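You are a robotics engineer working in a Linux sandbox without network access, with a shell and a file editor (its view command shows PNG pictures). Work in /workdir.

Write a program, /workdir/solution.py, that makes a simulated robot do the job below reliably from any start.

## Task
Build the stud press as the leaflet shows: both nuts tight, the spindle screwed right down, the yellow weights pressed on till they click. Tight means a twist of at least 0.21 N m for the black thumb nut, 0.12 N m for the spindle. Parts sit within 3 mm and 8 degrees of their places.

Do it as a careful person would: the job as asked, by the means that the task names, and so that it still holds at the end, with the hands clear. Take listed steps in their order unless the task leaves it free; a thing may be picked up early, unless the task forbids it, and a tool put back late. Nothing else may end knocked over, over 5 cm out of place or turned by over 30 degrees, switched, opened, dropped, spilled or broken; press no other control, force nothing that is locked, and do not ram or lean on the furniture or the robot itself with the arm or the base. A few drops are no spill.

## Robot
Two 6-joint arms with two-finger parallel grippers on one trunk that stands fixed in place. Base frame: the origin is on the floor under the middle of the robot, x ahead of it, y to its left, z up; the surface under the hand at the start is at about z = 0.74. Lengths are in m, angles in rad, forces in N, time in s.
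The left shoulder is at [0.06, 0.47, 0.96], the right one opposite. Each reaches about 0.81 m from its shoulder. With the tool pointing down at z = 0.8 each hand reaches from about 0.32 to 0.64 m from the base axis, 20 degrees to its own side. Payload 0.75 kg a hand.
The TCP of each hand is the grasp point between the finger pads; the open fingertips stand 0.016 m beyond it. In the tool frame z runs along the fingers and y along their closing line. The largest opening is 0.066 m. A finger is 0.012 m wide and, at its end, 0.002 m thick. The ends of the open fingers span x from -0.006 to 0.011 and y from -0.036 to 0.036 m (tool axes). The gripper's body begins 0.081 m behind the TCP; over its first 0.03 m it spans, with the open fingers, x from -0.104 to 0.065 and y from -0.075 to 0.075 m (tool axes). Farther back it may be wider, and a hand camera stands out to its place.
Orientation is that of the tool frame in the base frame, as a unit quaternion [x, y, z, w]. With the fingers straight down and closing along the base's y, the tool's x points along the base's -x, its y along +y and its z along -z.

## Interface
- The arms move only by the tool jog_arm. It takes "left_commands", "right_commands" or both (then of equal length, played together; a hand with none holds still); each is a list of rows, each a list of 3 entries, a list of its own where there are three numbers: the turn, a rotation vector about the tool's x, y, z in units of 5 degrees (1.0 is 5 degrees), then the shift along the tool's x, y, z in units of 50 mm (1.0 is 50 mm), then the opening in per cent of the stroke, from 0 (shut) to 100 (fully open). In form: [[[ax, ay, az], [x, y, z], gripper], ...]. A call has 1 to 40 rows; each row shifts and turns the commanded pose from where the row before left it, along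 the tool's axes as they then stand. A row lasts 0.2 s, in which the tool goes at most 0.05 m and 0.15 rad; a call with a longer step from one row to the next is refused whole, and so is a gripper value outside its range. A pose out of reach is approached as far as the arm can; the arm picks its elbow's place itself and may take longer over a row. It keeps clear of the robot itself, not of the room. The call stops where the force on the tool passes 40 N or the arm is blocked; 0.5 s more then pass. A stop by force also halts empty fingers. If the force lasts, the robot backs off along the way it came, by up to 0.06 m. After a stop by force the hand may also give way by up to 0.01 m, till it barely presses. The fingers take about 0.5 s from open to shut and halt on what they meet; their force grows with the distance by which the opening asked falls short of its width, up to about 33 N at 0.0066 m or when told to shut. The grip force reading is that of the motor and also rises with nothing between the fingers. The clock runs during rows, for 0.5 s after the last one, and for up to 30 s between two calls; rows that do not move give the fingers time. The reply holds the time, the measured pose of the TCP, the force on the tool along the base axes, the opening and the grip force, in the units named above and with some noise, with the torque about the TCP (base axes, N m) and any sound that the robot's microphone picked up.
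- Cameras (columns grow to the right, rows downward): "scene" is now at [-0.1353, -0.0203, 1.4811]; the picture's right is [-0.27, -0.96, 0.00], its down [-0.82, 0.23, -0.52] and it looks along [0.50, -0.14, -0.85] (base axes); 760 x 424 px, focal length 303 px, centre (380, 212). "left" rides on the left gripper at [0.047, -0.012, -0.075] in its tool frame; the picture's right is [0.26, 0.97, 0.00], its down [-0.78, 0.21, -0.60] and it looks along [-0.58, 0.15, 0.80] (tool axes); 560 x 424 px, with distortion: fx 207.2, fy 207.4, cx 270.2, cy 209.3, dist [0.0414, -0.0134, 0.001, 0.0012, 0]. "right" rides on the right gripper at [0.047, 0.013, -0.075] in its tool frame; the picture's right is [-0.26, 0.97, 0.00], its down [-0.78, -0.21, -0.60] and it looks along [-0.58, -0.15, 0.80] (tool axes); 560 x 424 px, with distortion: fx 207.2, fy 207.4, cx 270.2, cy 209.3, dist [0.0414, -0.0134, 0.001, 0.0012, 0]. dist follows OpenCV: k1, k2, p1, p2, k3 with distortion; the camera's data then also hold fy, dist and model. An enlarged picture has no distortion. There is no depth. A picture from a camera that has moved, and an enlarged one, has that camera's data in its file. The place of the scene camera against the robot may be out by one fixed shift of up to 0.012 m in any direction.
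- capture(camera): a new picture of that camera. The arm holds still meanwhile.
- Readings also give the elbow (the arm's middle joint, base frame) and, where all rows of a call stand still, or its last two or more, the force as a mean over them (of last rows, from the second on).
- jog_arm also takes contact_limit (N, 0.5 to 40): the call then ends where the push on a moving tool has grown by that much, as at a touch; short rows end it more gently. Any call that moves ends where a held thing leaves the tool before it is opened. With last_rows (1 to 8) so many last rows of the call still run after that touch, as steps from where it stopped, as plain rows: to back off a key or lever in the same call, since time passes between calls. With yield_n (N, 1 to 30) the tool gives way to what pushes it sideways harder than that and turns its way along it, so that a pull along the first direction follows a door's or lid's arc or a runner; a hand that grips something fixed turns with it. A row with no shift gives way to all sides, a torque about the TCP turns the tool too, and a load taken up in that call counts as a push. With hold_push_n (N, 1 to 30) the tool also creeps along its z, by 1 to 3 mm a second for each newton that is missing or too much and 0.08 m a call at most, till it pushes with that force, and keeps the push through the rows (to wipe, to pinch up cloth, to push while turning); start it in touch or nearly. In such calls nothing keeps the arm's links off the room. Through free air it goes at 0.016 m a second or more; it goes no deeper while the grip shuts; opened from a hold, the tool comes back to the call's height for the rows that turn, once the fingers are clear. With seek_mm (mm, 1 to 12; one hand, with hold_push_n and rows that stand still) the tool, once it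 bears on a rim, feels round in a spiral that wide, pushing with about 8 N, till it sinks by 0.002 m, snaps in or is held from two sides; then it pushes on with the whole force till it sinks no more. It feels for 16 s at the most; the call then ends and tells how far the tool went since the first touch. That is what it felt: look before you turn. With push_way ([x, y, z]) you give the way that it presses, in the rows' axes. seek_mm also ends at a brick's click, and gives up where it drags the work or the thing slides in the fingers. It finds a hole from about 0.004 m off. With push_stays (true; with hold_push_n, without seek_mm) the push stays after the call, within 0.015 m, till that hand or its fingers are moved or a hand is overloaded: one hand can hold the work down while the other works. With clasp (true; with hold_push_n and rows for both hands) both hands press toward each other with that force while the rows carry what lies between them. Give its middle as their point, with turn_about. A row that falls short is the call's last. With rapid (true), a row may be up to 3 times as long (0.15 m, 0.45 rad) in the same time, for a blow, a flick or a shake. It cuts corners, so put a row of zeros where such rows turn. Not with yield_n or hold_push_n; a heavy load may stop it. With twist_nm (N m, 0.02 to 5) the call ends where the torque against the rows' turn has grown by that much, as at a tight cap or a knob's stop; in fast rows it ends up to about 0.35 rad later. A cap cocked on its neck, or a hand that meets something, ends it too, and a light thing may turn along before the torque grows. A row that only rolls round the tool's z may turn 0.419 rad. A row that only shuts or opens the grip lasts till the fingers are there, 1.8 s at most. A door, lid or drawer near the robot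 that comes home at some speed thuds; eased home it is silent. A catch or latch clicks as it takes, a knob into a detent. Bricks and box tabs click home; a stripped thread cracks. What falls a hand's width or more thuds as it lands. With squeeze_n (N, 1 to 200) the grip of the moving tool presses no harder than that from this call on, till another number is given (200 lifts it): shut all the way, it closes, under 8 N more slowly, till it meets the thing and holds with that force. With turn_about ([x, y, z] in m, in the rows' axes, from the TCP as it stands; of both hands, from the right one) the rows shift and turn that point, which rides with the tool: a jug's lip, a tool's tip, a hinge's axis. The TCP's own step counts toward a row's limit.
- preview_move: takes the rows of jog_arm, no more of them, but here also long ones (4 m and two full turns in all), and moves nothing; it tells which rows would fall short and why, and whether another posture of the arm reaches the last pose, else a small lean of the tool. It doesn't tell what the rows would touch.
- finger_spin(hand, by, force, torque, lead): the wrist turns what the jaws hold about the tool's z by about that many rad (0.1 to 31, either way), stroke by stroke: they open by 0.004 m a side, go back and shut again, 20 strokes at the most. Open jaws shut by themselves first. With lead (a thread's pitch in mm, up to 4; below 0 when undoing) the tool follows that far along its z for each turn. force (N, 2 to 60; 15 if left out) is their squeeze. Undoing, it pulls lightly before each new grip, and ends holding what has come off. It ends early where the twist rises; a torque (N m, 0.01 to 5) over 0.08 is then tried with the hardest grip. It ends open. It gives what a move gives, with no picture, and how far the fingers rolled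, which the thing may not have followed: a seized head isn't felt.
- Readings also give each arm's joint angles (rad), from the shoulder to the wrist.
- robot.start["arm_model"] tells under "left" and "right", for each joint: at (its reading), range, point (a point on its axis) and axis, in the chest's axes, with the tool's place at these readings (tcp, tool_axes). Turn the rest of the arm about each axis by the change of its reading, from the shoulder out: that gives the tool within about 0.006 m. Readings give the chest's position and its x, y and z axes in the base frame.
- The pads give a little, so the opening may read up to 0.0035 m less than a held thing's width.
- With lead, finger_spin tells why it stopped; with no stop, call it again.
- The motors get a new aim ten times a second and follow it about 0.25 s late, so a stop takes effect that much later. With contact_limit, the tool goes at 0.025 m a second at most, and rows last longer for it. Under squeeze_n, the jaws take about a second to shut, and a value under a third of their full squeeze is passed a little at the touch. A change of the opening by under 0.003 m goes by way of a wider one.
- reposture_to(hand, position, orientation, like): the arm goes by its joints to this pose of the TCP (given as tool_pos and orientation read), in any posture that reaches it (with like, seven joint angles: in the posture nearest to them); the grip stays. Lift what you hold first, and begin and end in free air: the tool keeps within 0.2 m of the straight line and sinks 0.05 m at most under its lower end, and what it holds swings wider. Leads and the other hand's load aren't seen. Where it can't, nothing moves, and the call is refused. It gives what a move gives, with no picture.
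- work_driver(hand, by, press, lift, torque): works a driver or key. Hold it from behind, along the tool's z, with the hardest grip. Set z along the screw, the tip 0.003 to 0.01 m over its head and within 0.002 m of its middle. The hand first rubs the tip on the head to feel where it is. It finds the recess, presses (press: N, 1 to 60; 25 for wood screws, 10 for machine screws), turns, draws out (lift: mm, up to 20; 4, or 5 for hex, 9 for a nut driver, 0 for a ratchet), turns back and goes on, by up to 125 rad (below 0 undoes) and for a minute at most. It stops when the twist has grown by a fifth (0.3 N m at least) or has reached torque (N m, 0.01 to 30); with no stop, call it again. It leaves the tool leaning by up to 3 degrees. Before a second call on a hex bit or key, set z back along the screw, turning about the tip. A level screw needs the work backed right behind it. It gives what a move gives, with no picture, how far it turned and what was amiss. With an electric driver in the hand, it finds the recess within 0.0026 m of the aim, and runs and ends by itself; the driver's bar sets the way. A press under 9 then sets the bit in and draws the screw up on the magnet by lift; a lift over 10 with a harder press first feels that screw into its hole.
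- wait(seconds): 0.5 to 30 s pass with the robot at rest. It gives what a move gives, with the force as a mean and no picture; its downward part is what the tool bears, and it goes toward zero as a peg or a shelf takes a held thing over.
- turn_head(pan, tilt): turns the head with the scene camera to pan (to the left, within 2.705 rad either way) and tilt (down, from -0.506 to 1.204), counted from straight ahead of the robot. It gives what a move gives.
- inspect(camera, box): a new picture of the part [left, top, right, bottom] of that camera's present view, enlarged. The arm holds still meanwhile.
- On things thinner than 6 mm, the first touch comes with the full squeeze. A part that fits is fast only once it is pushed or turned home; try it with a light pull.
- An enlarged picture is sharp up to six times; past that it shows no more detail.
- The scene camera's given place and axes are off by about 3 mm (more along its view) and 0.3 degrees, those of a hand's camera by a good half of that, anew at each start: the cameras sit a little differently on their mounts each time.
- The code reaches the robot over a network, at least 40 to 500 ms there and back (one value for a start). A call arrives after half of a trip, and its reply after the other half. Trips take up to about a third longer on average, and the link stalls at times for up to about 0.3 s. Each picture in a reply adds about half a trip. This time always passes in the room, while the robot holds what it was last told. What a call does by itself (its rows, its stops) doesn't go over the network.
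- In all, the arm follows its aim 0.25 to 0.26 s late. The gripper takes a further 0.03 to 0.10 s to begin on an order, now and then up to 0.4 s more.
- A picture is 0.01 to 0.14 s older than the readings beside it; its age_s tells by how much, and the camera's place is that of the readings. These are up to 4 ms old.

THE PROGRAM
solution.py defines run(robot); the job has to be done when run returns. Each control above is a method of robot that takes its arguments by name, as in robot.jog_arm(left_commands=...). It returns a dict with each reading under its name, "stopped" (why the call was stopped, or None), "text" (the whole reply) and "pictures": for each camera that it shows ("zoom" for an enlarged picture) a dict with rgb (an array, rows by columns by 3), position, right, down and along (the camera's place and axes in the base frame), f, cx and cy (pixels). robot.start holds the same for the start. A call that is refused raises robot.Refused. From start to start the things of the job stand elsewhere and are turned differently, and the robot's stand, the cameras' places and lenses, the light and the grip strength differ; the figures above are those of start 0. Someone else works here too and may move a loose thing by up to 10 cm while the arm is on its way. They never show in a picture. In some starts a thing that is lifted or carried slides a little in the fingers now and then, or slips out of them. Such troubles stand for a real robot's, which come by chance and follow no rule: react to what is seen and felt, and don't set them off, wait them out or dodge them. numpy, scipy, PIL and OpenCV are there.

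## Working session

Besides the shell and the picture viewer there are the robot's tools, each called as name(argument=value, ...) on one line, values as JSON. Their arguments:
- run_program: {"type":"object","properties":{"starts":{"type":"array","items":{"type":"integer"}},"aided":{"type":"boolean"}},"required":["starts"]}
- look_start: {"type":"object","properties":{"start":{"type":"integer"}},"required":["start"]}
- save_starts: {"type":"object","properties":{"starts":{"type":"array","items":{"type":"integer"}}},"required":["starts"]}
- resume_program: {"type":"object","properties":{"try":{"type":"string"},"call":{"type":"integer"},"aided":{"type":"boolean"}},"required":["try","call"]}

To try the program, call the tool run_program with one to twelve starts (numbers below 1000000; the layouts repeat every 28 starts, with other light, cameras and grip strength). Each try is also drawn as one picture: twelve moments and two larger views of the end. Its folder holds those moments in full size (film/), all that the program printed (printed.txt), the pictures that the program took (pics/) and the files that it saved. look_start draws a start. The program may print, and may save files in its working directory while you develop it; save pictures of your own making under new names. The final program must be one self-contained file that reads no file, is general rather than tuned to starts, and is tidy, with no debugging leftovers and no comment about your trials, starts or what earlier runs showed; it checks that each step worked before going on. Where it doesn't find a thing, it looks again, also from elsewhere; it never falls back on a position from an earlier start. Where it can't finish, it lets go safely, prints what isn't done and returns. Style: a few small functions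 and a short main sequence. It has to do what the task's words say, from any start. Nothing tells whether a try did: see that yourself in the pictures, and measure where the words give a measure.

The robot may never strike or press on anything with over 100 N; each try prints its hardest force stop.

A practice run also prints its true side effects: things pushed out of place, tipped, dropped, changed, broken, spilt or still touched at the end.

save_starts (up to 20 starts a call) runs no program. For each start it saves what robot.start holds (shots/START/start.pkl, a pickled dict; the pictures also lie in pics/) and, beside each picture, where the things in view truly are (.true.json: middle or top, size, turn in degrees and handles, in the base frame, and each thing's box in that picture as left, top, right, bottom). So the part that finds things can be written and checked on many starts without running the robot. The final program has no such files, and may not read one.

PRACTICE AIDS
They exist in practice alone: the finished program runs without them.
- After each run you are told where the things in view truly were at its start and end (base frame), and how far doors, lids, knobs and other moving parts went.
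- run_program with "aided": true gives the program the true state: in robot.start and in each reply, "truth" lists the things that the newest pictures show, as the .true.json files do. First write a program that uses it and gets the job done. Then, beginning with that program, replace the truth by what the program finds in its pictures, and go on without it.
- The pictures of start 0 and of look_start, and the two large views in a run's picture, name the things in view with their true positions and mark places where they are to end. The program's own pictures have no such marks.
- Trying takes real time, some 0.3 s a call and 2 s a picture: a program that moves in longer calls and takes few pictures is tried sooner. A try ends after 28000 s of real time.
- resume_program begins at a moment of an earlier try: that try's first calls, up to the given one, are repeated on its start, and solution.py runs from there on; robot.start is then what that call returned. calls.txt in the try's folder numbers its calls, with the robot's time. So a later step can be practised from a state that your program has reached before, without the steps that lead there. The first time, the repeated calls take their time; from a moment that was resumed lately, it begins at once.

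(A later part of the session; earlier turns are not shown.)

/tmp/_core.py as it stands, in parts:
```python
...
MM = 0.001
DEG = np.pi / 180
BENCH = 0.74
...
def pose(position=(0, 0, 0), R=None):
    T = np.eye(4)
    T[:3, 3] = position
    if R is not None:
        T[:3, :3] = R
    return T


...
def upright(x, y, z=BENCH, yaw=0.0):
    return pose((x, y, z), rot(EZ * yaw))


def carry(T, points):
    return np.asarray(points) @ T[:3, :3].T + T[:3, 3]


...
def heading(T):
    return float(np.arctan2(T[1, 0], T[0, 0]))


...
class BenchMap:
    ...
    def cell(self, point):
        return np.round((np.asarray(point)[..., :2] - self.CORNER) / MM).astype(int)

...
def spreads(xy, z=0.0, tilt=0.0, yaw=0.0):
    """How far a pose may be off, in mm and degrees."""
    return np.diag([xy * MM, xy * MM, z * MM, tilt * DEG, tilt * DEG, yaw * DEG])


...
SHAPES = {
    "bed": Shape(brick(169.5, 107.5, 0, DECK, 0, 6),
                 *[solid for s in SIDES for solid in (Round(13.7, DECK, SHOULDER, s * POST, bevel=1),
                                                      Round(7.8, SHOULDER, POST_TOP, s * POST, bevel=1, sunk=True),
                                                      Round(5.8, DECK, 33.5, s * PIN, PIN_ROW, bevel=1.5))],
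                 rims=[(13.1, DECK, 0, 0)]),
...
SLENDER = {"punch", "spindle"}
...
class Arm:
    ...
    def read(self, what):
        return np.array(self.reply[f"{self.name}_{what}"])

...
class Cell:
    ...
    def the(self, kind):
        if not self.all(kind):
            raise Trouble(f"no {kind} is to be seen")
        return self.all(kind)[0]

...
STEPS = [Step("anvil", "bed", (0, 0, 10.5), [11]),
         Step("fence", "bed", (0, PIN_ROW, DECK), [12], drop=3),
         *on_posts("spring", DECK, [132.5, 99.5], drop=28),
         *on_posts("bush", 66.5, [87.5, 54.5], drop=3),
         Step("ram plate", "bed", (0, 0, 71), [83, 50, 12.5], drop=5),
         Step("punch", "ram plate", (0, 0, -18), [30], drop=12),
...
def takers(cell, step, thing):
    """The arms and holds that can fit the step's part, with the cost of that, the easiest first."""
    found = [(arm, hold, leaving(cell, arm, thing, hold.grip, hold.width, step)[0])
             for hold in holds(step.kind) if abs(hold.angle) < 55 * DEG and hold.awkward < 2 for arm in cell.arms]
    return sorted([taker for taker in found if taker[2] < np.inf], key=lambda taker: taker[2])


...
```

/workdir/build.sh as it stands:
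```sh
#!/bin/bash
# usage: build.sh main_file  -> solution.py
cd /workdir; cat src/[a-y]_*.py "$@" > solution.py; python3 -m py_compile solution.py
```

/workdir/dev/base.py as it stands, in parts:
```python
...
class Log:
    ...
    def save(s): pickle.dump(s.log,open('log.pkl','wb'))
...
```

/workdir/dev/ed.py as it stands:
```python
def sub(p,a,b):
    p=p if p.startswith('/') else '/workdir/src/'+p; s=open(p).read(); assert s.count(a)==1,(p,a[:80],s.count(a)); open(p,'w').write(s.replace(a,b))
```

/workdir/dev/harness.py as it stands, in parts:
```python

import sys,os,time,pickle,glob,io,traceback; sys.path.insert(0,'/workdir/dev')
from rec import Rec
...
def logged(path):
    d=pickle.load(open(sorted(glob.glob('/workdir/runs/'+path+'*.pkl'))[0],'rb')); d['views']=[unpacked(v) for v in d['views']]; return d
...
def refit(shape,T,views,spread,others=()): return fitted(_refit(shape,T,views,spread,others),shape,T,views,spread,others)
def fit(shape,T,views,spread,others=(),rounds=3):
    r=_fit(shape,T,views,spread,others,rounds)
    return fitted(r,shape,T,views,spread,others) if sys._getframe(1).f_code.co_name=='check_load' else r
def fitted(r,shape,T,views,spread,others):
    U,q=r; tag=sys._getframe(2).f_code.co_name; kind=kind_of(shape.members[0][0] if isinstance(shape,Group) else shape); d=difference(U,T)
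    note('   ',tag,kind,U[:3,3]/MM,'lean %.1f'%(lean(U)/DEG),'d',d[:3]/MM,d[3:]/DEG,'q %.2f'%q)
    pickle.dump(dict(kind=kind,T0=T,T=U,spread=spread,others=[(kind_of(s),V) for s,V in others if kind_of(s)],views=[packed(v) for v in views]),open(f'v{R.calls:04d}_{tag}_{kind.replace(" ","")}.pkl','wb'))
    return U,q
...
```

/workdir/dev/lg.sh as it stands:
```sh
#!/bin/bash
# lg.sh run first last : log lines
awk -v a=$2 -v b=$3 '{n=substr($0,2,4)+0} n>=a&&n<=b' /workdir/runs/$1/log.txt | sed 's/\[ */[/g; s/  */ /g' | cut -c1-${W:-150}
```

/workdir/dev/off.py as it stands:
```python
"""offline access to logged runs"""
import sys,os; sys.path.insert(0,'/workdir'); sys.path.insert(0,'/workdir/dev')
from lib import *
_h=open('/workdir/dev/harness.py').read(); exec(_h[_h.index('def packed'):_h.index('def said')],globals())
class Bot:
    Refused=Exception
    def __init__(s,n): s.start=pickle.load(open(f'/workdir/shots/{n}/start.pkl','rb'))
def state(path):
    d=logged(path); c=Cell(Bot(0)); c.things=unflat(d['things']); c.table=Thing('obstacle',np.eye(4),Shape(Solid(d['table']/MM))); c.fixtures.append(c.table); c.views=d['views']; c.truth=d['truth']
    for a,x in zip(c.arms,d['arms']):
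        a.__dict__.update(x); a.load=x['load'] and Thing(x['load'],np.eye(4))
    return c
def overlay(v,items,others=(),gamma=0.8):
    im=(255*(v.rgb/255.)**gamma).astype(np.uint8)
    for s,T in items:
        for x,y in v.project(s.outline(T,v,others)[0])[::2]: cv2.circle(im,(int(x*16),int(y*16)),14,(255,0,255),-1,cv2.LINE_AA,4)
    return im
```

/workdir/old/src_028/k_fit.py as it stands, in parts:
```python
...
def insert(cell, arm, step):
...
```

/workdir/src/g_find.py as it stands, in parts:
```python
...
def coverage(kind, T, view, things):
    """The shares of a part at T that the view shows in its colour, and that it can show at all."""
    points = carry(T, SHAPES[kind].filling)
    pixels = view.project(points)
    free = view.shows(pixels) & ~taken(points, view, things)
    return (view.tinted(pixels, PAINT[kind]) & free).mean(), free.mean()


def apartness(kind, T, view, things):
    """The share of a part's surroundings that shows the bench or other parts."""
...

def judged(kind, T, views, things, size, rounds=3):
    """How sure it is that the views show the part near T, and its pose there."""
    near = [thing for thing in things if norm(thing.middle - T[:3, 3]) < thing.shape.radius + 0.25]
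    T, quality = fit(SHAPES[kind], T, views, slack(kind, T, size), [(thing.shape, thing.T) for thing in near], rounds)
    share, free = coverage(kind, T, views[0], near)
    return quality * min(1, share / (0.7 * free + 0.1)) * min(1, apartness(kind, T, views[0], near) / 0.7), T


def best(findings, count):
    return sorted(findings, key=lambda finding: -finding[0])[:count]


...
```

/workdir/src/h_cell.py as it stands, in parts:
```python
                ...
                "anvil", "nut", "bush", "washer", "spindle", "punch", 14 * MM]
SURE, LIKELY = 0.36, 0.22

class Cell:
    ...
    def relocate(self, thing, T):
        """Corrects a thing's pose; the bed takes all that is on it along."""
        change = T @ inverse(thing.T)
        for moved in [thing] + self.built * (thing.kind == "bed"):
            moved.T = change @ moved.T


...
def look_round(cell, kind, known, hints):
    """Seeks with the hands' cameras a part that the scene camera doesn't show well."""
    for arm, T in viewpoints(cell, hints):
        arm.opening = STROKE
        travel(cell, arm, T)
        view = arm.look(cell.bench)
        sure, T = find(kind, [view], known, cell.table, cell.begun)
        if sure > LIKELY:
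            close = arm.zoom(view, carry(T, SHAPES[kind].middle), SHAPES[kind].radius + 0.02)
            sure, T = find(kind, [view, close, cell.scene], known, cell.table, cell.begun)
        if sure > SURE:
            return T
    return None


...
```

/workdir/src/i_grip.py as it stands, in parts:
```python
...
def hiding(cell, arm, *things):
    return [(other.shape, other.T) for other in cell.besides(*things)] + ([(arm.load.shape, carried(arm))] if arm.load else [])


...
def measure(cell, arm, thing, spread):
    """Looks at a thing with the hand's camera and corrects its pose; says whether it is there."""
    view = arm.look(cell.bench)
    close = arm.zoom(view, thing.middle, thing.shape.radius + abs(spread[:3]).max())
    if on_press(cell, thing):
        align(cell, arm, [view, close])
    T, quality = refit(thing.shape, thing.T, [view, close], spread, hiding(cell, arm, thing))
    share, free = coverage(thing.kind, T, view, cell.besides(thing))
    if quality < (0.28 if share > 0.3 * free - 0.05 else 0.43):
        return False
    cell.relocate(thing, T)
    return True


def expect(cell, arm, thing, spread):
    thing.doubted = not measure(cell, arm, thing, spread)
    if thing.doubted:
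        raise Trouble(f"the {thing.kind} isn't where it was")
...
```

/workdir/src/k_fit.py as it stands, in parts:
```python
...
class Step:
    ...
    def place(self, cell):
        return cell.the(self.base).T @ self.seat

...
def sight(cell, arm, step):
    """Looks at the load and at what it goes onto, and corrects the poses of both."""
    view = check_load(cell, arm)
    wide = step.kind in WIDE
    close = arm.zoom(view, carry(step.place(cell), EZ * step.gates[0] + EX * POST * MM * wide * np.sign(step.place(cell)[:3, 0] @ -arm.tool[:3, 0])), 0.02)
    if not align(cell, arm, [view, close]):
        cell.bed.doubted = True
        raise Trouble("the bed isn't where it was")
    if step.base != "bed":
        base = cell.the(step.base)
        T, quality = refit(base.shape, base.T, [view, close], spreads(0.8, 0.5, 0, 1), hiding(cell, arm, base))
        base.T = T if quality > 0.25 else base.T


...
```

```bash
cd /workdir && dev/lg.sh 032_start12 1745 1800 | cut -c1-190 | tail -22; grep -h "slipped\|thud" runs/03[012]_*/log.txt | cut -c1-160; python3 -c "
import pickle,glob
t=pickle.load(open(glob.glob('/workdir/runs/032_start12/s*_end.pkl')[0],'rb'))['truth']
print([x for x in t if 'weight' in str(x)])"; ls runs/032_start12/film
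```

```text
[1749 2030] stroke 0.17 {} True rolled 0.41 grip 26 F [0.2 0.6 0.5] T [-30. -80. -140.] gap 21.1 stopped in row 10 (right hand): the torque grew by th
[1751 2030] align bed [310.9 -8.4 740.3] lean 0.3 d [-0.5 0.6 0.3] [-0.1 0.3 -0. ] q 0.51
[1751 2030] measure spindle [310.4 -9. 845.1] lean 0.0 d [0.1 -0.3 0.3] [0. 0. 15.] q 0.59
[1751 2030] height -0.4 yaw -1
[1758 2040] stroke 0.17 {} True rolled 0.26 grip 26 F [0.4 0.1 -0.4] T [-10. -110. -210.] gap 21.2 stopped in row 7 (right hand): the torque grew by t
[1760 2040] align bed [310.9 -8.2 740.3] lean 0.3 d [-0. 0.1 0.3] [0. 0.3 0.1] q 0.51
[1760 2040] measure spindle [310.3 -8.6 845.6] lean 0.0 d [-0.2 0.3 0.6] [0. 0. 14.9] q 0.58
[1760 2040] height 0.0 yaw -1
[1760 2040] > line_up R spindle@[310, -9, 846]
[1760 2040] DONE step13:spindle cpu 269 real 2475
[1760 2040] > do_step step14:weight
[1760 2040] > pick R weight@[544, -260, 740] hold-7~0w30
[1763 2050] measure weight [543.8 -259.9 740. ] lean 0.0 d [0.3 0.4 0. ] [0. 0. 0.] q 0.59
[1766 2052] measure weight [543.5 -260.1 740. ] lean 0.0 d [-0.3 -0.2 0. ] [0. 0. 0.] q 0.67
[1771 2055] measure weight [542.5 -259.6 740. ] lean 0.2 d [-1. 0.6 0. ] [-0.1 -0.2 0. ] q 0.60
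[1773 2058] TROUBLE do_step Trouble('the weight slipped out of the fingers')
[1773 2058] GAVE UP
[ 234    432]    ! left left joints allow a turn about the tool's z of: [4.712, -1.222] | heard: thud | stopped in row 32 (left hand): the held thing left the t
[ 873   1414] TROUBLE set_down Trouble('the part slipped out of the fingers')
[ 558    718] TROUBLE do_step Trouble('the washer slipped out of the fingers')
[ 667    872] TROUBLE do_step Trouble('the washer slipped out of the fingers')
[ 760   1058] TROUBLE set_down Trouble('the washer slipped out of the fingers')
[ 794   1110] TROUBLE do_step Trouble('the washer slipped out of the fingers')
[1097   1269] TROUBLE do_step Trouble('the nut slipped out of the fingers')
[1773   2058] TROUBLE do_step Trouble('the weight slipped out of the fingers')
[ 803   1122] TROUBLE do_step Trouble('the nut slipped out of the fingers')
[ 417    715] TROUBLE pick Trouble('the bush slipped out of the fingers')
[ 551    920] TROUBLE pick Trouble('the punch slipped out of the fingers')
['yellow fly weight']
00_0s.png
01_49s.png
02_123s.png
03_204s.png
04_299s.png
05_511s.png
06_698s.png
07_1020s.png
08_1194s.png
09_1484s.png
10_1739s.png
11_2058s.png
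```

```bash
cd /workdir && python3 - <<'E'
from PIL import Image
im=Image.open('/workdir/runs/032_start12/film.png'); print(im.size)
w,h=im.size
im.crop((0,int(h*0.55),w,h)).resize((1200,int(1200*(h-int(h*0.55))/w))).save('/workdir/pics/m.png')
E
tail -5 runs/032_start12/printed.txt; python3 - <<'E'
import pickle
P=pickle.load(open('/workdir/runs/032_start12/plays.pkl','rb'))
for p in P[-3:]: print(p['call'],p['gap'],p['tool'][:3,3],p['said'])
E
```

```text
(1280, 1000)
That didn't work: the spindle doesn't go on
That didn't work: the spindle doesn't go on
That didn't work: the spindle doesn't go on
That didn't work: the weight slipped out of the fingers
dev cap reached
1768 0.0293 [ 0.54388996 -0.25985997  0.76197684] right joints allow a turn about the tool's z of: [2.443, -3.491]
1769 0.0293 [ 0.543795   -0.25963178  0.76197864] right joints allow a turn about the tool's z of: [2.443, -3.491]
1772 0.0296 [ 0.54209744 -0.25948526  0.8056848 ] right joints allow a turn about the tool's z of: [2.443, -3.491]
```

View /workdir/pics/m.png

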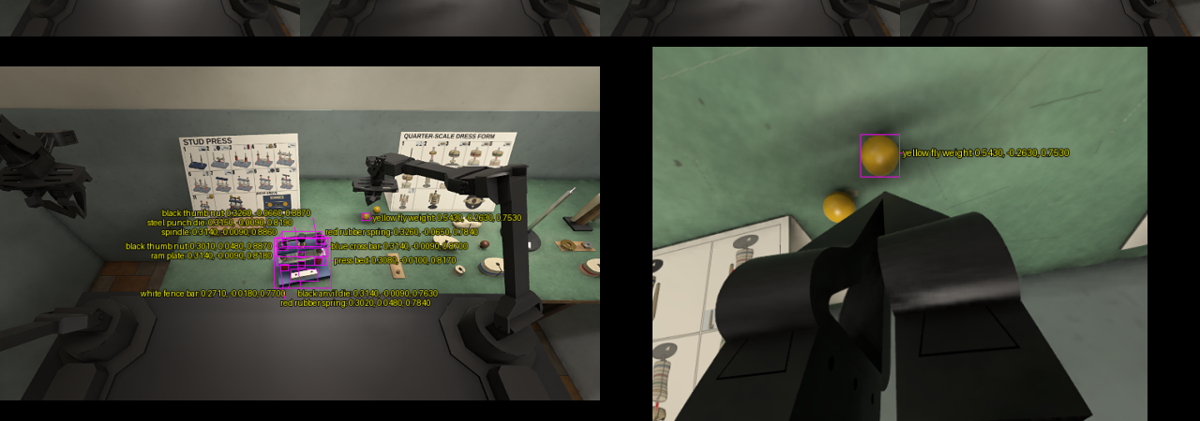

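```bash
cd /workdir && python3 - <<'E'
import sys; sys.path.insert(0,'/workdir/dev')
from ed import sub
sub('k_fit.py','''        T, quality = refit(base.shape, base.T, [view, close], spreads(0.8, 0.5, 0, 1), hiding(cell, arm, base))
''','''        seat = upright(*base.fitted.place(cell)[:3, 3], heading(base.T))
        T, quality = fit(base.shape, seat, [view, close], spreads(1.2, 0.4, 0, 2), hiding(cell, arm, base))
''')
sub('g_find.py','''def judged(kind, T, views, things, size, rounds=3):''','''def grounded(kind, T, view):
    """T, brought as far toward the eye as it takes to get the part out of the bench."""
    sunk, ray = BENCH - 1.5 * MM - carry(T, SHAPES[kind].corners)[:, 2].min(), view.eye - T[:3, 3]
    return pose(ray * max(sunk, 0) / max(ray[2], 0.05)) @ T


def judged(kind, T, views, things, size, rounds=3):''')
sub('g_find.py','''min(1, apartness(kind, T, views[0], near) / 0.7), T
''','''min(1, apartness(kind, T, views[0], near) / 0.7), grounded(kind, T, views[0])
''')
sub('i_grip.py','''    if quality < (0.28 if share > 0.3 * free - 0.05 else 0.43):
        return False
    cell.relocate(thing, T)
''','''    if quality < (0.43 if share < 0.3 * free - 0.05 else 0.2 if thing.kind in SLENDER else 0.28):
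        return False
    cell.relocate(thing, grounded(thing.kind, T, view))
''')
sub('h_cell.py','''    """Seeks with the hands' cameras a part that the scene camera doesn't show well."""
    for arm, T in viewpoints''','''    """Seeks with the hands' cameras a part that the scene camera doesn't show well."""
    sightings = [(FAIR, None)]
    for arm, T in viewpoints''')
sub('h_cell.py','''            return T
    return None


def seek''','''            return T
        sightings.append((sure, T))
    return best(sightings, 1)[0][1]


def seek''')
sub('h_cell.py','SURE, LIKELY = 0.36, 0.22','SURE, FAIR, LIKELY = 0.36, 0.29, 0.22')
s=open('/workdir/dev/harness.py').read()
s=s.replace("co_name=='check_load' else r","co_name in ('check_load','sight') else r")
open('/workdir/dev/harness.py','w').write(s)
E
./build.sh dev/harness.py; cat > dev/t_e.py <<'E'
from off import *
np.set_printoptions(precision=1,suppress=True,linewidth=190)
for p in ('032_start4/v1012_measure','032_start4/v1063_measure','032_start4/v1115_measure','032_start4/v1167_measure'):
    d=logged(p); S=SHAPES['spindle']; oth=[(SHAPES[a],b) for a,b in d['others']]; v=d['views'][0]
    U,q=refit(S,grounded('spindle',d['T0'],v),d['views'],d['spread'],oth); print(U[:3,3]/MM,grounded('spindle',U,v)[:3,3]/MM,q,coverage('spindle',U,v,[]))
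E
./py dev/t_e.py; sed -n 176,260p src/h_cell.py
```

```text
[529.  511.8 746.6] [529.3 511.7 748.7] 0.2802902089951751 (np.float64(0.4636363636363636), np.float64(0.4909090909090909))
[523.5 516.8 746.6] [523.8 516.7 748.2] 0.23364584440624908 (np.float64(0.44545454545454544), np.float64(0.4727272727272727))
[524.  517.7 746.2] [524.6 517.6 749.8] 0.27855266101379245 (np.float64(0.4636363636363636), np.float64(0.5))
[523.4 516.8 747.3] [523.5 516.8 748.4] 0.25979779199458025 (np.float64(0.4818181818181818), np.float64(0.5454545454545454))

CRAMPED = 30
MARGINS = np.array([0.1, 0.02, 0, 0.1, 0.12, 0.08])


def gaps(cell, arm, q, gap, ignore=(), loaded=False):
    """For each thing, how near the arm comes to it."""
    bodies = arm.bodies(q, gap)[:2 + loaded]
    return np.array([min(clearance(shape, T, thing.shape, thing.T) for shape, T in bodies)
                     for thing in cell.besides(*ignore) + cell.fixtures])


def route(arm, end, height):
    """Joint readings for going up to a height, across, and down to the readings end."""
    legs, q = [], arm.q
    for foot in (arm.q, end):
        T = arm.tool_at(foot)
        T = arm.drawn_in(raised(T, height - T[2, 3])) if height > T[2, 3] + 1e-4 else T
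        top = arm.joints_passing(T, foot)
        legs.append(arm.line(arm.tool_at(top), q, 0.035, top))
        q = top
    return legs + [arm.line(arm.tool_at(end), q, 0.025, end)]


def fly(cell, arm, goal):
    """Takes the tool to the pose goal on the lowest clear route."""
    end, lowest = arm.posture(goal), max(arm.tool[2, 3], goal[2, 3])
    if end is None:
        raise Trouble(f"the {arm.name} hand can't reach there")
    for height in np.r_[lowest, np.arange(lowest + 0.025, BENCH + 0.33, 0.025)]:
        up, across, down = route(arm, end, height)
        if all(gaps(cell, arm, q, max(arm.opening, arm.gap), loaded=True).min() > 16 * MM for q in across[-2::-1]):
            break
    if not arm.follow(up + up[-1:] * (len(up) > 1) + across + across[-1:] * (len(down) > 1) + down, still=1):
        raise Trouble(f"the {arm.name} arm was {arm.reply['stopped']}")


def parked(arm):
    return norm(difference(parking(arm), arm.tool)) < 0.1


def park(cell, arm):
    if not parked(arm):
        fly(cell, arm, parking(arm))


def travel(cell, arm, goal):
    park(cell, cell.other(arm))
    fly(cell, arm, goal)


def strain(cell, arm, T, gap, way, ignore=(), limit=np.inf):
    """How awkward it is to hold the tool at T and to draw it back by the shift way; infinite if it can't be done."""
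    back = pose(T[:3, 3] + way, T[:3, :3])
    stretch = max(arm.stretch(T), arm.stretch(back), 0.94)
    cost = ((stretch - 0.94) / 0.03) ** 2 + 0.2 * (1 + T[0, 0]) + (max(slant(T) - 47 * DEG, 0) / (6 * DEG)) ** 2
    q = arm.posture(T) if slant(T) < 68 * DEG and stretch < 0.985 and cost < limit else None
    drawn = None if q is None else arm.joints_for(back, q)
    if drawn is None or (arm.spare(np.array([q, drawn])) < MARGINS).any():
        return np.inf
    cost += (q[5] / 3.5) ** 4 + (max(abs(q[5]) - 2.7, 0) / 0.15) ** 2 + (max(0.7 - q[4], 0) / 0.3) ** 2
    for part in (0, 0.5, 1):
        room = gaps(cell, arm, arm.joints_passing(pose(T[:3, 3] + way * part, T[:3, :3]), q), gap, ignore)
        cost += np.sum(np.maximum(11 * MM - room, 0) ** 2) / (6 * MM) ** 2 / (1 + 3 * part) + CRAMPED * (room.min() < 2.5 * MM)
        if room.min() < -1 * MM or cost > limit:
            return np.inf
    return cost


def easiest(options, cost_of, limit=np.inf):
    """The least cost under the limit, and its option; cost_of is told the cost to beat."""
    found = np.inf, None
    for option in options:
        cost = cost_of(option, limit)
        if cost < limit:
            found, limit = (cost, option), cost - 0.05
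    return found
```

```bash
cd /workdir && cat src/j_bed.py; grep -E "> (pick|tow|do_step)|TROUBLE|bed@" runs/032_start10/log.txt | sed 's/\[ */[/g; s/  */ /g' | cut -c1-100 | head -32
```

```text
# ---------------------------------------------------------------- drawing the bed within reach

LEVER = 0.36
PULLS = np.vstack([ring(length, 45) for length in np.arange(0.015, 0.2, 0.015)])


def towed(posts, lead, goals):
    """Where both posts end when one is drawn straight to each goal and the other trails it."""
    length, pull = 2 * POST * MM, goals - posts[lead]
    way, start = np.arctan2(pull[:, 1], pull[:, 0]), np.arctan2(*(posts[lead] - posts[1 - lead])[1::-1])
    end = way + 2 * np.arctan(np.tan(wrapped(start - way) / 2) * np.exp(-np.linalg.norm(pull, axis=1) / length))
    trailing = goals - length * np.column_stack([np.cos(end), np.sin(end), 0 * end])
    return np.stack([goals, trailing][::1 - 2 * lead], 1)


def bed_at(posts):
    return upright(*posts.mean(0), np.arctan2(*(posts[1] - posts[0])[1::-1]))


def posts_of(T):
    return carry(T, np.outer(SIDES, EX * POST * MM))


def softly(excesses):
    return np.logaddexp(0, np.array(excesses) / (2 * MM)).sum(0) * 2 * MM


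def trespass(cell, posts):
    """By how much beds with these posts are over the bench's edge or too near to what stays in its place."""
    middle, along = posts.mean(-2), unit(posts[:, 1] - posts[:, 0])
    low, high = SHAPES["bed"].low, SHAPES["bed"].high
    rim = np.stack([middle + along * x + np.cross(EZ, along) * y
                    for x in np.linspace(low[0], high[0], 5) for y in np.linspace(low[1], high[1], 3)], 1)
    near = [0.025 - thing.shape.distances(carry(inverse(thing.T), rim.reshape(-1, 3))).reshape(rim.shape[:2]).min(1)
            for thing in cell.all("block") + cell.all("rest")]
    return softly([-0.006 - inset(cell.table, rim).min(1), 0.215 - rim[..., 0].min(1), *near])


def overreach(cell, posts):
    """By how much beds with these posts are out of the arms' reach."""
    left, right = (reach_of(arm, np.concatenate([posts, posts.mean(1, keepdims=True)], 1)).T for arm in cell.arms)
    return softly([*(np.minimum(left, right)[:2] - 0.545), left[2] - 0.548, *(0.3 * (right - [[0.585], [0.585], [0.55]]))])


def misplacement(cell, posts):
    return (overreach(cell, posts[None]) + trespass(cell, posts[None]))[0]


def pull_reach(arm, post, pulls):
    """How far the wrist must reach for these pulls; infinite where their lines pass too far from the weak shoulder joint."""
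    lever = abs(np.cross(post - arm.points[1], unit(pulls))[..., 2])
    return np.where(lever < LEVER, np.maximum(reach_of(arm, post), reach_of(arm, post + pulls)) - 0.2 * lever, np.inf)


def tows(cell, posts, count):
    """Some differing tows that bring the bed nearer: the effort, the post that leads, and where both posts end."""
    found, parts = [], np.array([thing.middle for thing in cell.loose]).reshape(-1, 3)
    for lead in (0, 1):
        backing = PULLS @ unit(posts[1 - lead] - posts[lead])
        reach = np.min([pull_reach(arm, posts[lead], PULLS) for arm in cell.arms], 0)
        able = (reach < 0.61) & (backing < 0.6 * np.linalg.norm(PULLS, axis=1))
        if able.any():
            ends = towed(posts, lead, posts[lead] + PULLS[able])
            met = np.linalg.norm(ends.mean(1)[:, None] - parts, axis=-1) < 0.1
            efforts = (3 * MM + 0.02 * np.linalg.norm(PULLS[able], axis=1) + 0.15 * backing[able].clip(0)
                       + 0.2 * (reach[able] - 0.54).clip(0) + 1.5 * MM * met.sum(1))
            merits = 1 - efforts - overreach(cell, ends) - 5 * trespass(cell, ends)
            found += [(efforts[k], lead, ends[k]) for k in peaks(merits, ends[:, lead], 0.025, count)]
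    return found


def prospect(cell, posts, depth):
    """The least that is left of the misplacement after up to depth tows, with their effort."""
    left = misplacement(cell, posts)
    further = tows(cell, posts, 2) if depth and left > 4 * MM else []
    return min([left] + [effort + trespass(cell, end[None])[0] + prospect(cell, end, depth - 1) for effort, _, end in further])


def tow_grip(cell, lead, swept, ignore):
    """The arm, its poses at the start and the end of a tow with the fingers closing along the pull, and its way up."""
    bed, start = cell.bed, cell.bed.T
    points = [posts_of(there.T)[lead] for there in swept]
    way = np.arctan2(*(points[-1] - points[0])[1::-1])

    def poses(option):
        _, askew, height, angle, side = option
        return [upright(*point[:2], BENCH + height, way + askew + side * np.pi / 2) @ pointing_down((0, 0, 0), tilt=(0, angle))
                @ inverse(PINCH) for point in points]

    def cost_of(option, limit):
        arm, askew, height, angle, _ = option
        cost = (askew / (8 * DEG)) ** 2 + (angle / (40 * DEG)) ** 2 + height / 0.05
        for k in (0, 7, 2, 4):
            bed.T, T = swept[k].T, poses(option)[k]
            if cost < limit:
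                cost += strain(cell, arm, T, 0.05, EZ * (0.175 - height), ignore, limit - cost)
        bed.T = start
        return cost

    arms = [arm for arm in cell.arms if pull_reach(arm, points[0], points[-1] - points[0]) < 1]
    angles = np.array([0, 15, -15, 30, -30, 42, -42, 52, -52]) * DEG
    found = easiest(itertools.product(arms, np.array([0, 18, -18]) * DEG, (0.085, 0.06), angles, SIDES), cost_of)[1]
    return found and (found[0], poses(found)[0], poses(found)[-1], 0.175 - found[2])


def haul(arm, end):
    """Drags what the hand grips straight to end, aiming ahead by as much as the soft arm trails."""
    way, lag, q, stuck = unit((end[:3, 3] - arm.tool[:3, 3]) * (1, 1, 0)), np.zeros(3), arm.q, 0
    while stuck < 4 and arm.gap > 8 * MM:
        left = (end[:3, 3] - arm.tool[:3, 3]) @ way
        aim = arm.drawn_in(pose(end[:3, 3] - way * max(left - 0.016, 0) + lag + EZ * 0.01, end[:3, :3]))
        path = arm.line(aim, q, 0.007)
        if left < 3 * MM or not path or not arm.follow(path, still=1, free=False):
            return
        lag, q = (aim[:3, 3] - arm.tool[:3, 3]) * (1, 1, 0), path[-1]
        lag = unit(lag) * min(norm(lag), 0.055)
        stuck = stuck + 1 if (end[:3, 3] - arm.tool[:3, 3]) @ way > left - 2 * MM else 0


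def tow(cell, arm, start, end, rise):
    """Grips a post and draws it until the tool is at end."""
    arm.opening, grip = 0.05, inverse(cell.bed.T) @ start
    travel(cell, arm, raised(start, rise))
    expect(cell, arm, cell.bed, spreads(3, 0, 0, 2))
    arm.move(cell.bed.T @ grip, stride=0.015, still=1)
    arm.settle(cell.bed.T @ grip, 1.5, 3, 2, 3)
    arm.grip(0)
    arm.stand(2)
    cell.bed.doubted = True
    haul(arm, end)
    arm.follow([arm.q], free=False)
    arm.grip(0.05)
    arm.move(arm.drawn_in(raised(arm.tool, rise)), stride=0.015)


def blocking(cell, swept):
    """The things that beds at these poses come nearer to than is safe, and than the first of them is."""
    rooms = {thing: [clearance(thing.shape, thing.T, bed.shape, bed.T) for bed in swept] for thing in cell.besides(cell.bed)}
    return [thing for thing, room in rooms.items() if min(room) < min(0.018 if thing.kind in PINCHES else 0.012, room[0] - 1 * MM)]


def best_tow(cell):
    """The best tow that a hand can make, if one helps: the post that leads, and the beds along its way."""
    posts = posts_of(cell.bed.T)
    now = misplacement(cell, posts)
    rated = [(effort + trespass(cell, end[None])[0] + 0.04 * misplacement(cell, end) + prospect(cell, end, 2), lead, end)
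             for effort, lead, end in tows(cell, posts, 20) if now > 9 * MM]
    for cost, lead, end in sorted(rated, key=lambda item: item[0]):
        swept = [Thing("bed", bed_at(pair)) for pair in towed(posts, lead, np.linspace(posts[lead] + 1e-6, end[lead], 8))]
        things = blocking(cell, swept)
        if cost < now + 3 * MM and all(thing.kind in PINCHES for thing in things) and tow_grip(cell, lead, swept, things):
            return lead, swept
    return None


def draw_bed_near(cell):
    """Tows the bed by its posts to where both hands can work on it, after clearing its way."""
    for _ in range(10):
        found = best_tow(cell)
        if not found:
            return
        lead, swept = found
        onward = [Thing("bed", upright(*spot, yaw)) for spot in np.linspace(swept[-1].T[:3, 3], (0.32, 0, BENCH), 3)[1:] for yaw in (0, np.pi / 2)]
        for _ in range(8):
            if blocking(cell, swept):
                shift(cell, blocking(cell, swept), keep_out=2 * swept + onward)
        grip = not blocking(cell, swept) and tow_grip(cell, lead, swept, ())
        if grip:
            tow(cell, *grip)
            survey(cell)
    raise Trouble("the bed doesn't come within reach")
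[42 69] bed bed@[505, -9, 740] -76 lacks [] clutter 5
[42 69] > do_step step0:anvil
[42 69] > pick L ram plate@[354, 63, 740] hold0~0w38
[57 111] > set_down L [] [bed@[505, -9, 740] bed@[489, 1, 740] bed@[470, 12, 740]]
[70 126] > tow L 0.115
[99 164] bed bed@[367, 41, 740] -26 lacks [] clutter 5
[99 164] > pick R bush@[396, -59, 740] hold-7~0w20
[117 190] > set_down R [] [bed@[367, 41, 740] bed@[368, 35, 740] bed@[370, 28, 740]]
[130 200] > tow R 0.115
[153 227] bed bed@[374, -9, 740] -53 lacks [] clutter 5
[153 227] > tow L 0.09
[174 262] bed bed@[351, 7, 740] -46 lacks [] clutter 5
[174 262] > pick L anvil@[560, 131, 771] hold22~0w24
[206 302] > do_step step1:fence
[206 302] > pick R fence@[342, -195, 740] hold0~0w18
[238 349] > pick R fence@[299, -181, 740] hold0~0w18
[266 375] > pick R fence@[299, -179, 740] hold0~0w18
[289 397] > pick R fence@[300, -180, 740] hold0~0w18
[315 421] > pick R fence@[300, -180, 740] hold0~0w18
[341 444] > pick R fence@[302, -179, 740] hold0~0w18
[366 468] TROUBLE do_step Trouble("the fence can't be brought into a good grip")
[378 479] bed bed@[351, 7, 740] -46 lacks [] clutter 5
[378 479] > do_step step1:fence
[378 479] > pick R fence@[301, -181, 740] hold0~0w18
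[405 516] > pick R fence@[299, -181, 740] hold7~0w18
[420 528] TROUBLE do_step Trouble('the fence sits badly in the fingers')
[442 546] bed bed@[351, 7, 740] -46 lacks [] clutter 5
[442 546] > do_step step1:fence
[442 546] > pick R fence@[321, -178, 740] hold0~0w18
[469 582] > pick R fence@[301, -180, 740] hold0~0w18
[495 606] > pick R fence@[299, -180, 740] hold0~0w18
[519 628] > pick R fence@[299, -179, 740] hold0~0w18
```

```bash
cd /workdir && cat dev/map.py | head -30; cat dev/virt.py | sed -n 1,110p
```

```text
"""top view of a cell"""
from off import *
def top(c,marks=(),s=700):
    im=np.full((int(0.62*s),int(1.25*s),3),255,np.uint8); px=lambda P:np.column_stack([(0.65-P[:,1])*s,(0.78-P[:,0])*s]).astype(np.int32)
    cv2.polylines(im,[cv2.convexHull(px(c.table.shape.corners))],True,(0,160,0),1)
    for t in c.things:
        for so in t.shape.solids: cv2.polylines(im,[cv2.convexHull(px(carry(t.T,so.corners)))],True,(150,150,150) if t.kind=='obstacle' else (0,0,0),1)
        if t.kind in SHAPES: cv2.putText(im,t.kind[:3],tuple(int(v) for v in px(t.middle[None])[0]),0,0.35,(200,0,0),1)
    for a in c.arms: cv2.circle(im,tuple(int(v) for v in px(a.points[1][None])[0]),int(0.555*s),(0,0,255),1)
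    for P,col in marks: cv2.circle(im,tuple(int(v) for v in px(np.array(P)[None])[0]),2,col,-1)
    return im
"""virtual run: perfect arms and eyes; audits gaps.  usage: virt.py [-v] starts"""
from lib import *
import lib, traceback, copy, os
G=lib.__dict__; V='-v' in sys.argv
class Refused(Exception): pass
class Bot:
    Refused=Refused
    def __init__(s,n): s.start=pickle.load(open(f'shots/{n}/start.pkl','rb'))
S=type('S',(),{})()
def say(*a):
    if V: print('   ',*a)
def audit(arm,q):
    cell=S.cell; names=('hand','forearm','load')
    for name,(shape,T) in zip(names,arm.bodies(q,arm.gap)):
        for t in cell.things+cell.fixtures:
            if t is S.target and name=='hand': continue
            if name=='load' and (S.mode in('put','pick','set')): continue
            g=clearance(shape,T,t.shape,t.T)
            if g<2*MM:
                k=(S.tag,S.mode,name,t.kind if t is not cell.table else 'table'); S.close[k]=min(S.close.get(k,1),g)
def follow(arm,path,still=0,free=True,**o):
    for q in path:
        if S.mode!='tow':
            audit(arm,(q+arm.q)/2); audit(arm,q)
        arm.q=q
    S.time+=0.2*(len(path)+still)+0.8; return True
def play(arm,rows,**o):
    S.time+=0.2*len(rows)+0.8; arm.reply=dict(stopped='torque' if 'twist_nm' in o and S.seated else None,text='')
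    arm.gap=max(arm.opening,S.width if arm.opening==0 else 0); arm.snapped=True; return True
_roll=Arm.roll
def roll(arm,by,rate=0.4,**o):
    arm.q=arm.q-np.eye(6)[5]*arm.side*by; assert abs(arm.q[5])<3.06,arm.q; return _roll(arm,by,rate,**o)
Arm.follow,Arm.play,Arm.roll=follow,play,roll
def stub(f): G[f.__name__]=f; return f
def wrap(name,mode,before=None,after=None):
    f=G[name]
    def g(*a,**k):
        old=S.mode; S.mode=mode or old
        if before: before(*a,**k)
        try: r=f(*a,**k)
        finally: S.mode=old
        if after: after(r,*a,**k)
        return r
    G[name]=g
@stub
def measure(cell,arm,thing,spread): S.time+=2; return True
@stub
def check_load(cell,arm): S.time+=2
@stub
def sight(cell,arm,step): S.time+=3
@stub
def survey(cell):
    for arm in cell.arms: park(cell,arm)
    S.time+=40
@stub
def height_of(cell,arm,thing):
    S.n+=1; S.seated=S.n>2; return 0 if S.seated else 0.004
def b_pick(cell,arm,thing,hold):
    S.width,S.target=hold.width,thing; S.line+=f' {thing.kind[:3]}{arm.name[0].upper()}{hold.angle/DEG:.0f}'+(f'~{hold.awkward:.0f}' if hold.awkward else ''); S.tag=thing.kind
wrap('pick','pick',b_pick)
wrap('fly','fly')
def a_set(r,cell,arm,*a,**k): t=cell.things[-1]; S.line+=f'>({t.T[0,3]*100:.0f},{t.T[1,3]*100:.0f}{",lying" if lean(t.T)>1 else ""})'
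wrap('set_down','set',None,a_set)
def b_tow(cell,arm,start,end,rise): S.width,S.target=0.0137,cell.bed; S.tag='tow'
def a_tow(r,cell,arm,start,end,rise):
    cell.bed.T=S.swept[-1].T; S.line+=f' TOW{arm.name[0].upper()}{np.arccos(-start[2,2])/DEG:.0f}s{np.arccos(min(1,abs(unit(end[:3,3]-start[:3,3])@start[:3,1])))/DEG:.0f}>({cell.bed.T[0,3]*100:.0f},{cell.bed.T[1,3]*100:.0f},{heading(cell.bed.T)/DEG:.0f};{misplacement(cell,posts_of(cell.bed.T))/MM:.0f})'
wrap('tow','tow',b_tow,a_tow)
wrap('best_tow',None,None,lambda r,c:setattr(S,'swept',r and r[1]))
wrap('pass_gate','put'); wrap('push_home','put')
def b_screw(cell,thing): S.n,S.seated,S.width,S.target=0,False,holds(thing.kind)[0].width,thing
wrap('screw_down','screw',b_screw)
def layout(n):
    d=pickle.load(open(f'pics/lay{n}.pkl','rb')); cell=Cell(Bot(n)); sol=lambda c:Shape(Solid(c/MM))
    cell.things=[Thing(k,T,None if c is None else sol(c)) for k,T,c in d['things']]
    cell.table=Thing('obstacle',np.eye(4),sol(d['table'])); cell.fixtures.append(cell.table)
    for arm in cell.arms: arm.q=arm.posture(parking(arm))
    if n in (1,4,7):
        tr=d['truth']; off=cell.bed.middle-tr['press bed'][0]['centre']; t=tr['spindle'][0]
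        T=upright(0,0,BENCH,(t['yaw']+{1:180,4:180,7:0}[n])*DEG)@resting('spindle',90); T[:2,3]+=(np.array(t['centre'])+off-carry(T,SHAPES['spindle'].middle))[:2]
        sp=Thing('spindle',T); cell.things=[x for x in cell.things if not(x.kind=='obstacle' and norm((x.middle-sp.middle)[:2])<0.06)]+[sp]
        if n==7:
            p=cell.the('punch'); p.T=upright(*(np.array(tr['steel punch die'][0]['centre'])+off)[:2]); cell.things=[x for x in cell.things if not(x.kind=='obstacle' and norm((x.middle-p.middle)[:2])<0.04)]
    return cell
if __name__=='__main__':
  for n in [int(a) for a in sys.argv[1:] if a.isdigit()]:
    S.cell=cell=layout(n); S.close={}; S.time=0; S.line=f'start {n} bed({cell.bed.T[0,3]*100:.0f},{cell.bed.T[1,3]*100:.0f},{heading(cell.bed.T)/DEG:.0f}):'; S.mode=S.tag=S.target=None; S.seated=False; t0=time.time(); slow=[]
    for step in STEPS[:int(os.environ.get('N',99))]:
        t1=time.time()
        if os.environ.get('ONLY') and step.kind not in os.environ['ONLY'] and cell.built:
            t=[t for t in cell.all(step.kind) if not t.fitted][0]; t.T,t.fitted=step.place(cell),step; continue
        try: do_step(cell,step)
        except Exception as e:
            S.line+=f' !!{step.kind}: {e}'; pickle.dump(([(t.kind,t.T,t.shape.corners if t.kind=='obstacle' else None,t.fitted and STEPS.index(t.fitted)) for t in cell.things],[(a.q,a.load and a.load.kind,a.load_pose) for a in cell.arms]),open(f'/tmp/fail{n}.pkl','wb'))
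            if not isinstance(e,Trouble): S.line+='\n'+traceback.format_exc()[-700:]
            break
        if time.time()-t1>20: slow.append(f'{step.kind} {time.time()-t1:.0f}s')
    print(S.line,f'| sim {S.time:.0f}s cpu {time.time()-t0:.0f}s',slow)
    if S.close: print('    close:',', '.join(f"{'/'.join(map(str,k))} {v/MM:.1f}" for k,v in S.close.items()))
    sys.stdout.flush()
def failed(n):
    cell=layout(n); th,ar=pickle.load(open(f'/tmp/fail{n}.pkl','rb'))
    cell.things=[Thing(k,T,None if c is None else Shape(Solid(c/MM))) for k,T,c,f in th]
    for t,x in zip(cell.things,th): t.fitted=None if x[3] is None else STEPS[x[3]]
    for a,(q,k,P) in zip(cell.arms,ar): a.q,a.load,a.load_pose=q,k and Thing(k,np.eye(4)),P
    return cell
def why(cell,thing,top=8):
    out=[]
    for arm in cell.arms:
        for hold in holds(thing.kind):
            for U in turns(thing.kind,thing.T):
```

```bash
cd /workdir && cat > dev/t_fmap.py <<'E'
from off import *
c=state('032_start10/s0378')
st=STEPS[1]; f=c.the('fence')
print([(a.name[0],round(h.angle/DEG),round(h.width/MM),h.awkward,round(k,1)) for a,h,k in takers(c,st,f)])
keep=[c.bed,*c.built,f]; c.things=keep
for x,y in ((0.35,0.0),(0.31,0.0),(0.27,0.0)):
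  line=f'{x} {y}: '
  for hd in range(0,360,15):
    c.relocate(c.bed,upright(x,y,BENCH,hd*DEG)); f.T=upright(0.6,0.3)
    t=takers(c,st,f); line+=f'{hd}:'+'/'.join('%.0f'%min([k for a,h,k in t if a is b]+[99]) for b in c.arms)+' '
  print(line)
E
time ./py dev/t_fmap.py 2>&1 | tail
```

```text
[('l', 0, 18, np.float64(0.0), np.float64(0.4)), ('l', 7, 18, np.float64(0.0), np.float64(0.4)), ('l', -7, 18, np.float64(0.0), np.float64(0.4)), ('l', -15, 18, np.float64(0.0), np.float64(62.5)), ('r', -15, 18, np.float64(0.0), np.float64(64.6))]
0.35 0.0: 0:0/1 15:0/0 30:0/0 45:0/0 60:1/0 75:1/0 90:1/1 105:0/1 120:0/1 135:0/0 150:0/0 165:0/0 180:1/0 195:2/0 210:99/0 225:2/0 240:1/0 255:1/0 270:1/1 285:0/1 300:0/1 315:0/2 330:0/99 345:0/2 
0.31 0.0: 0:0/0 15:0/0 30:0/0 45:0/0 60:1/0 75:1/0 90:1/1 105:0/1 120:0/1 135:0/0 150:0/0 165:0/0 180:0/0 195:0/0 210:1/0 225:0/0 240:1/0 255:1/0 270:1/1 285:0/1 300:0/1 315:0/0 330:0/1 345:0/0 
0.27 0.0: 0:0/0 15:0/0 30:0/0 45:0/0 60:2/2 75:34/34 90:34/34 105:34/34 120:2/2 135:0/0 150:0/0 165:0/0 180:0/0 195:0/0 210:0/0 225:0/0 240:1/0 255:1/0 270:1/1 285:0/1 300:0/1 315:0/0 330:0/0 345:0/0 
real	0m54.681s
user	1m47.208s
sys	0m0.124s
```

```bash
cd /workdir && grep -E "fence|TROUBLE" runs/032_start6/log.txt | sed 's/\[ */[/g; s/  */ /g' | cut -c1-120 | sed -n 1,26p; ls runs/032_start6 | grep -E "^v0(3[3-9]|4).*fence" | tr '\n' ' '
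```

```text
[318 535] > do_step step1:fence
[318 535] > shift [fence@[659, -86, 740]] [[L hold0~0w18 0.4443] [L hold-7~0w18 0.5149] [R hold7~0w18 0.6526]]
[318 535] > pick R fence@[659, -86, 740] hold-52~7w18
[322 549] measure fence [661.1 -84.4 740. ] lean 0.0 d [2. 1.6 0. ] [0. 0. -0.2] q 0.48
[327 553] measure fence [662.4 -82.5 740. ] lean 0.0 d [1.3 1.9 0. ] [0. 0. 0.3] q 0.45
[333 557] measure fence [687.7 -78.7 740.2] lean 0.4 d [6.7 8.2 0.2] [0.3 -0.3 -0.7] q 0.53
[336 559] check_load fence [681.9 -80. 770.4] lean 7.5 d [-0.4 -0.8 -5.4] [-6. 4.1 0.1] q 0.68
[339 571] check_load fence [280.3 -90.7 816.7] lean 90.0 d [0.3 -0.3 1.6] [-0.2 -0.1 0. ] q 0.72
[347 578] measure fence [283.9 -102.7 782.2] lean 90.0 d [6.8 -9.4 0. ] [-0. 0. 0.1] q 0.46
[347 578] > shift [fence@[284, -103, 782]/90] [[L hold0~0w18 0.4443] [L hold-7~0w18 0.5149] [R hold7~0w18 0.6681]]
[347 578] > pick R fence@[284, -103, 782]/90 hold-60~0w18
[350 582] measure fence [284.5 -102.3 782.2] lean 90.0 d [0.5 0.4 0. ] [0. -0. -0.6] q 0.36
[353 584] measure fence [283.7 -102.2 782.2] lean 90.0 d [-0.7 0. 0. ] [-0. -0. 0.5] q 0.44
[358 588] measure fence [282.9 -102.3 782. ] lean 89.8 d [-0.8 -0. -0.2] [0.1 -0.6 0. ] q 0.57
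[361 589] check_load fence [285.6 -103.5 828.9] lean 89.0 d [0.3 -0.4 -1.1] [-0.8 -0.5 -0.2] q 0.67
[364 593] check_load fence [274.5 -95.2 808.2] lean 89.7 d [0.1 -0. -0.1] [-0.1 -0.1 -0.1] q 0.68
[372 601] measure fence [277.9 -91.7 782. ] lean 90.0 d [0.8 1.6 0. ] [0. 0. 0.2] q 0.41
[372 601] > shift [fence@[278, -92, 782]/90] [[L hold0~0w18 0.4443] [L hold-7~0w18 0.5149] [R hold7~0w18 0.6545]]
[372 601] > pick R fence@[278, -92, 782]/90 hold-60~0w18
[375 604] measure fence [277.8 -91.8 782. ] lean 90.0 d [-0.2 -0.1 0. ] [-0. -0. 0.2] q 0.45
[378 606] measure fence [277.9 -92. 782. ] lean 90.0 d [0.1 -0.2 0. ] [0. -0. 0.] q 0.59
[384 610] measure fence [277.6 -91.2 781.9] lean 90.0 d [-0.3 0.7 -0.2] [-0.9 1.5 0.2] q 0.66
[387 612] check_load fence [280.9 -92.7 828.3] lean 90.0 d [-0.1 0.2 -1.1] [-0.1 -0. -0.1] q 0.67
[390 616] check_load fence [274.5 -94.8 809. ] lean 89.7 d [0.1 -0.1 -0.1] [-0.1 -0.1 -0.1] q 0.65
[398 623] measure fence [279.3 -94.6 782.1] lean 90.0 d [2.6 -1.1 0. ] [0. 0. 0.7] q 0.41
[398 623] > shift [fence@[279, -95, 782]/90] [[L hold0~0w18 0.4443] [L hold-7~0w18 0.5149] [R hold7~0w18 0.6586]]
v0333_measure_fence.pkl v0336_check_load_fence.pkl v0339_check_load_fence.pkl v0347_measure_fence.pkl v0350_measure_fence.pkl v0353_measure_fence.pkl v0358_measure_fence.pkl v0361_check_load_fence.pkl v0364_check_load_fence.pkl v0372_measure_fence.pkl v0375_measure_fence.pkl v0378_measure_fence.pkl v0384_measure_fence.pkl v0387_check_load_fence.pkl v0390_check_load_fence.pkl v0398_measure_fence.pkl v0401_measure_fence.pkl v0405_measure_fence.pkl v0410_measure_fence.pkl v0413_check_load_fence.pkl v0416_check_load_fence.pkl v0423_measure_fence.pkl v0426_measure_fence.pkl v0429_measure_fence.pkl v0435_measure_fence.pkl v0438_check_load_fence.pkl v0441_check_load_fence.pkl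 v0449_measure_fence.pkl v0452_measure_fence.pkl v0455_measure_fence.pkl v0461_measure_fence.pkl v0464_check_load_fence.pkl v0467_check_load_fence.pkl v0475_measure_fence.pkl v0490_measure_fence.pkl v0494_measure_fence.pkl 
```

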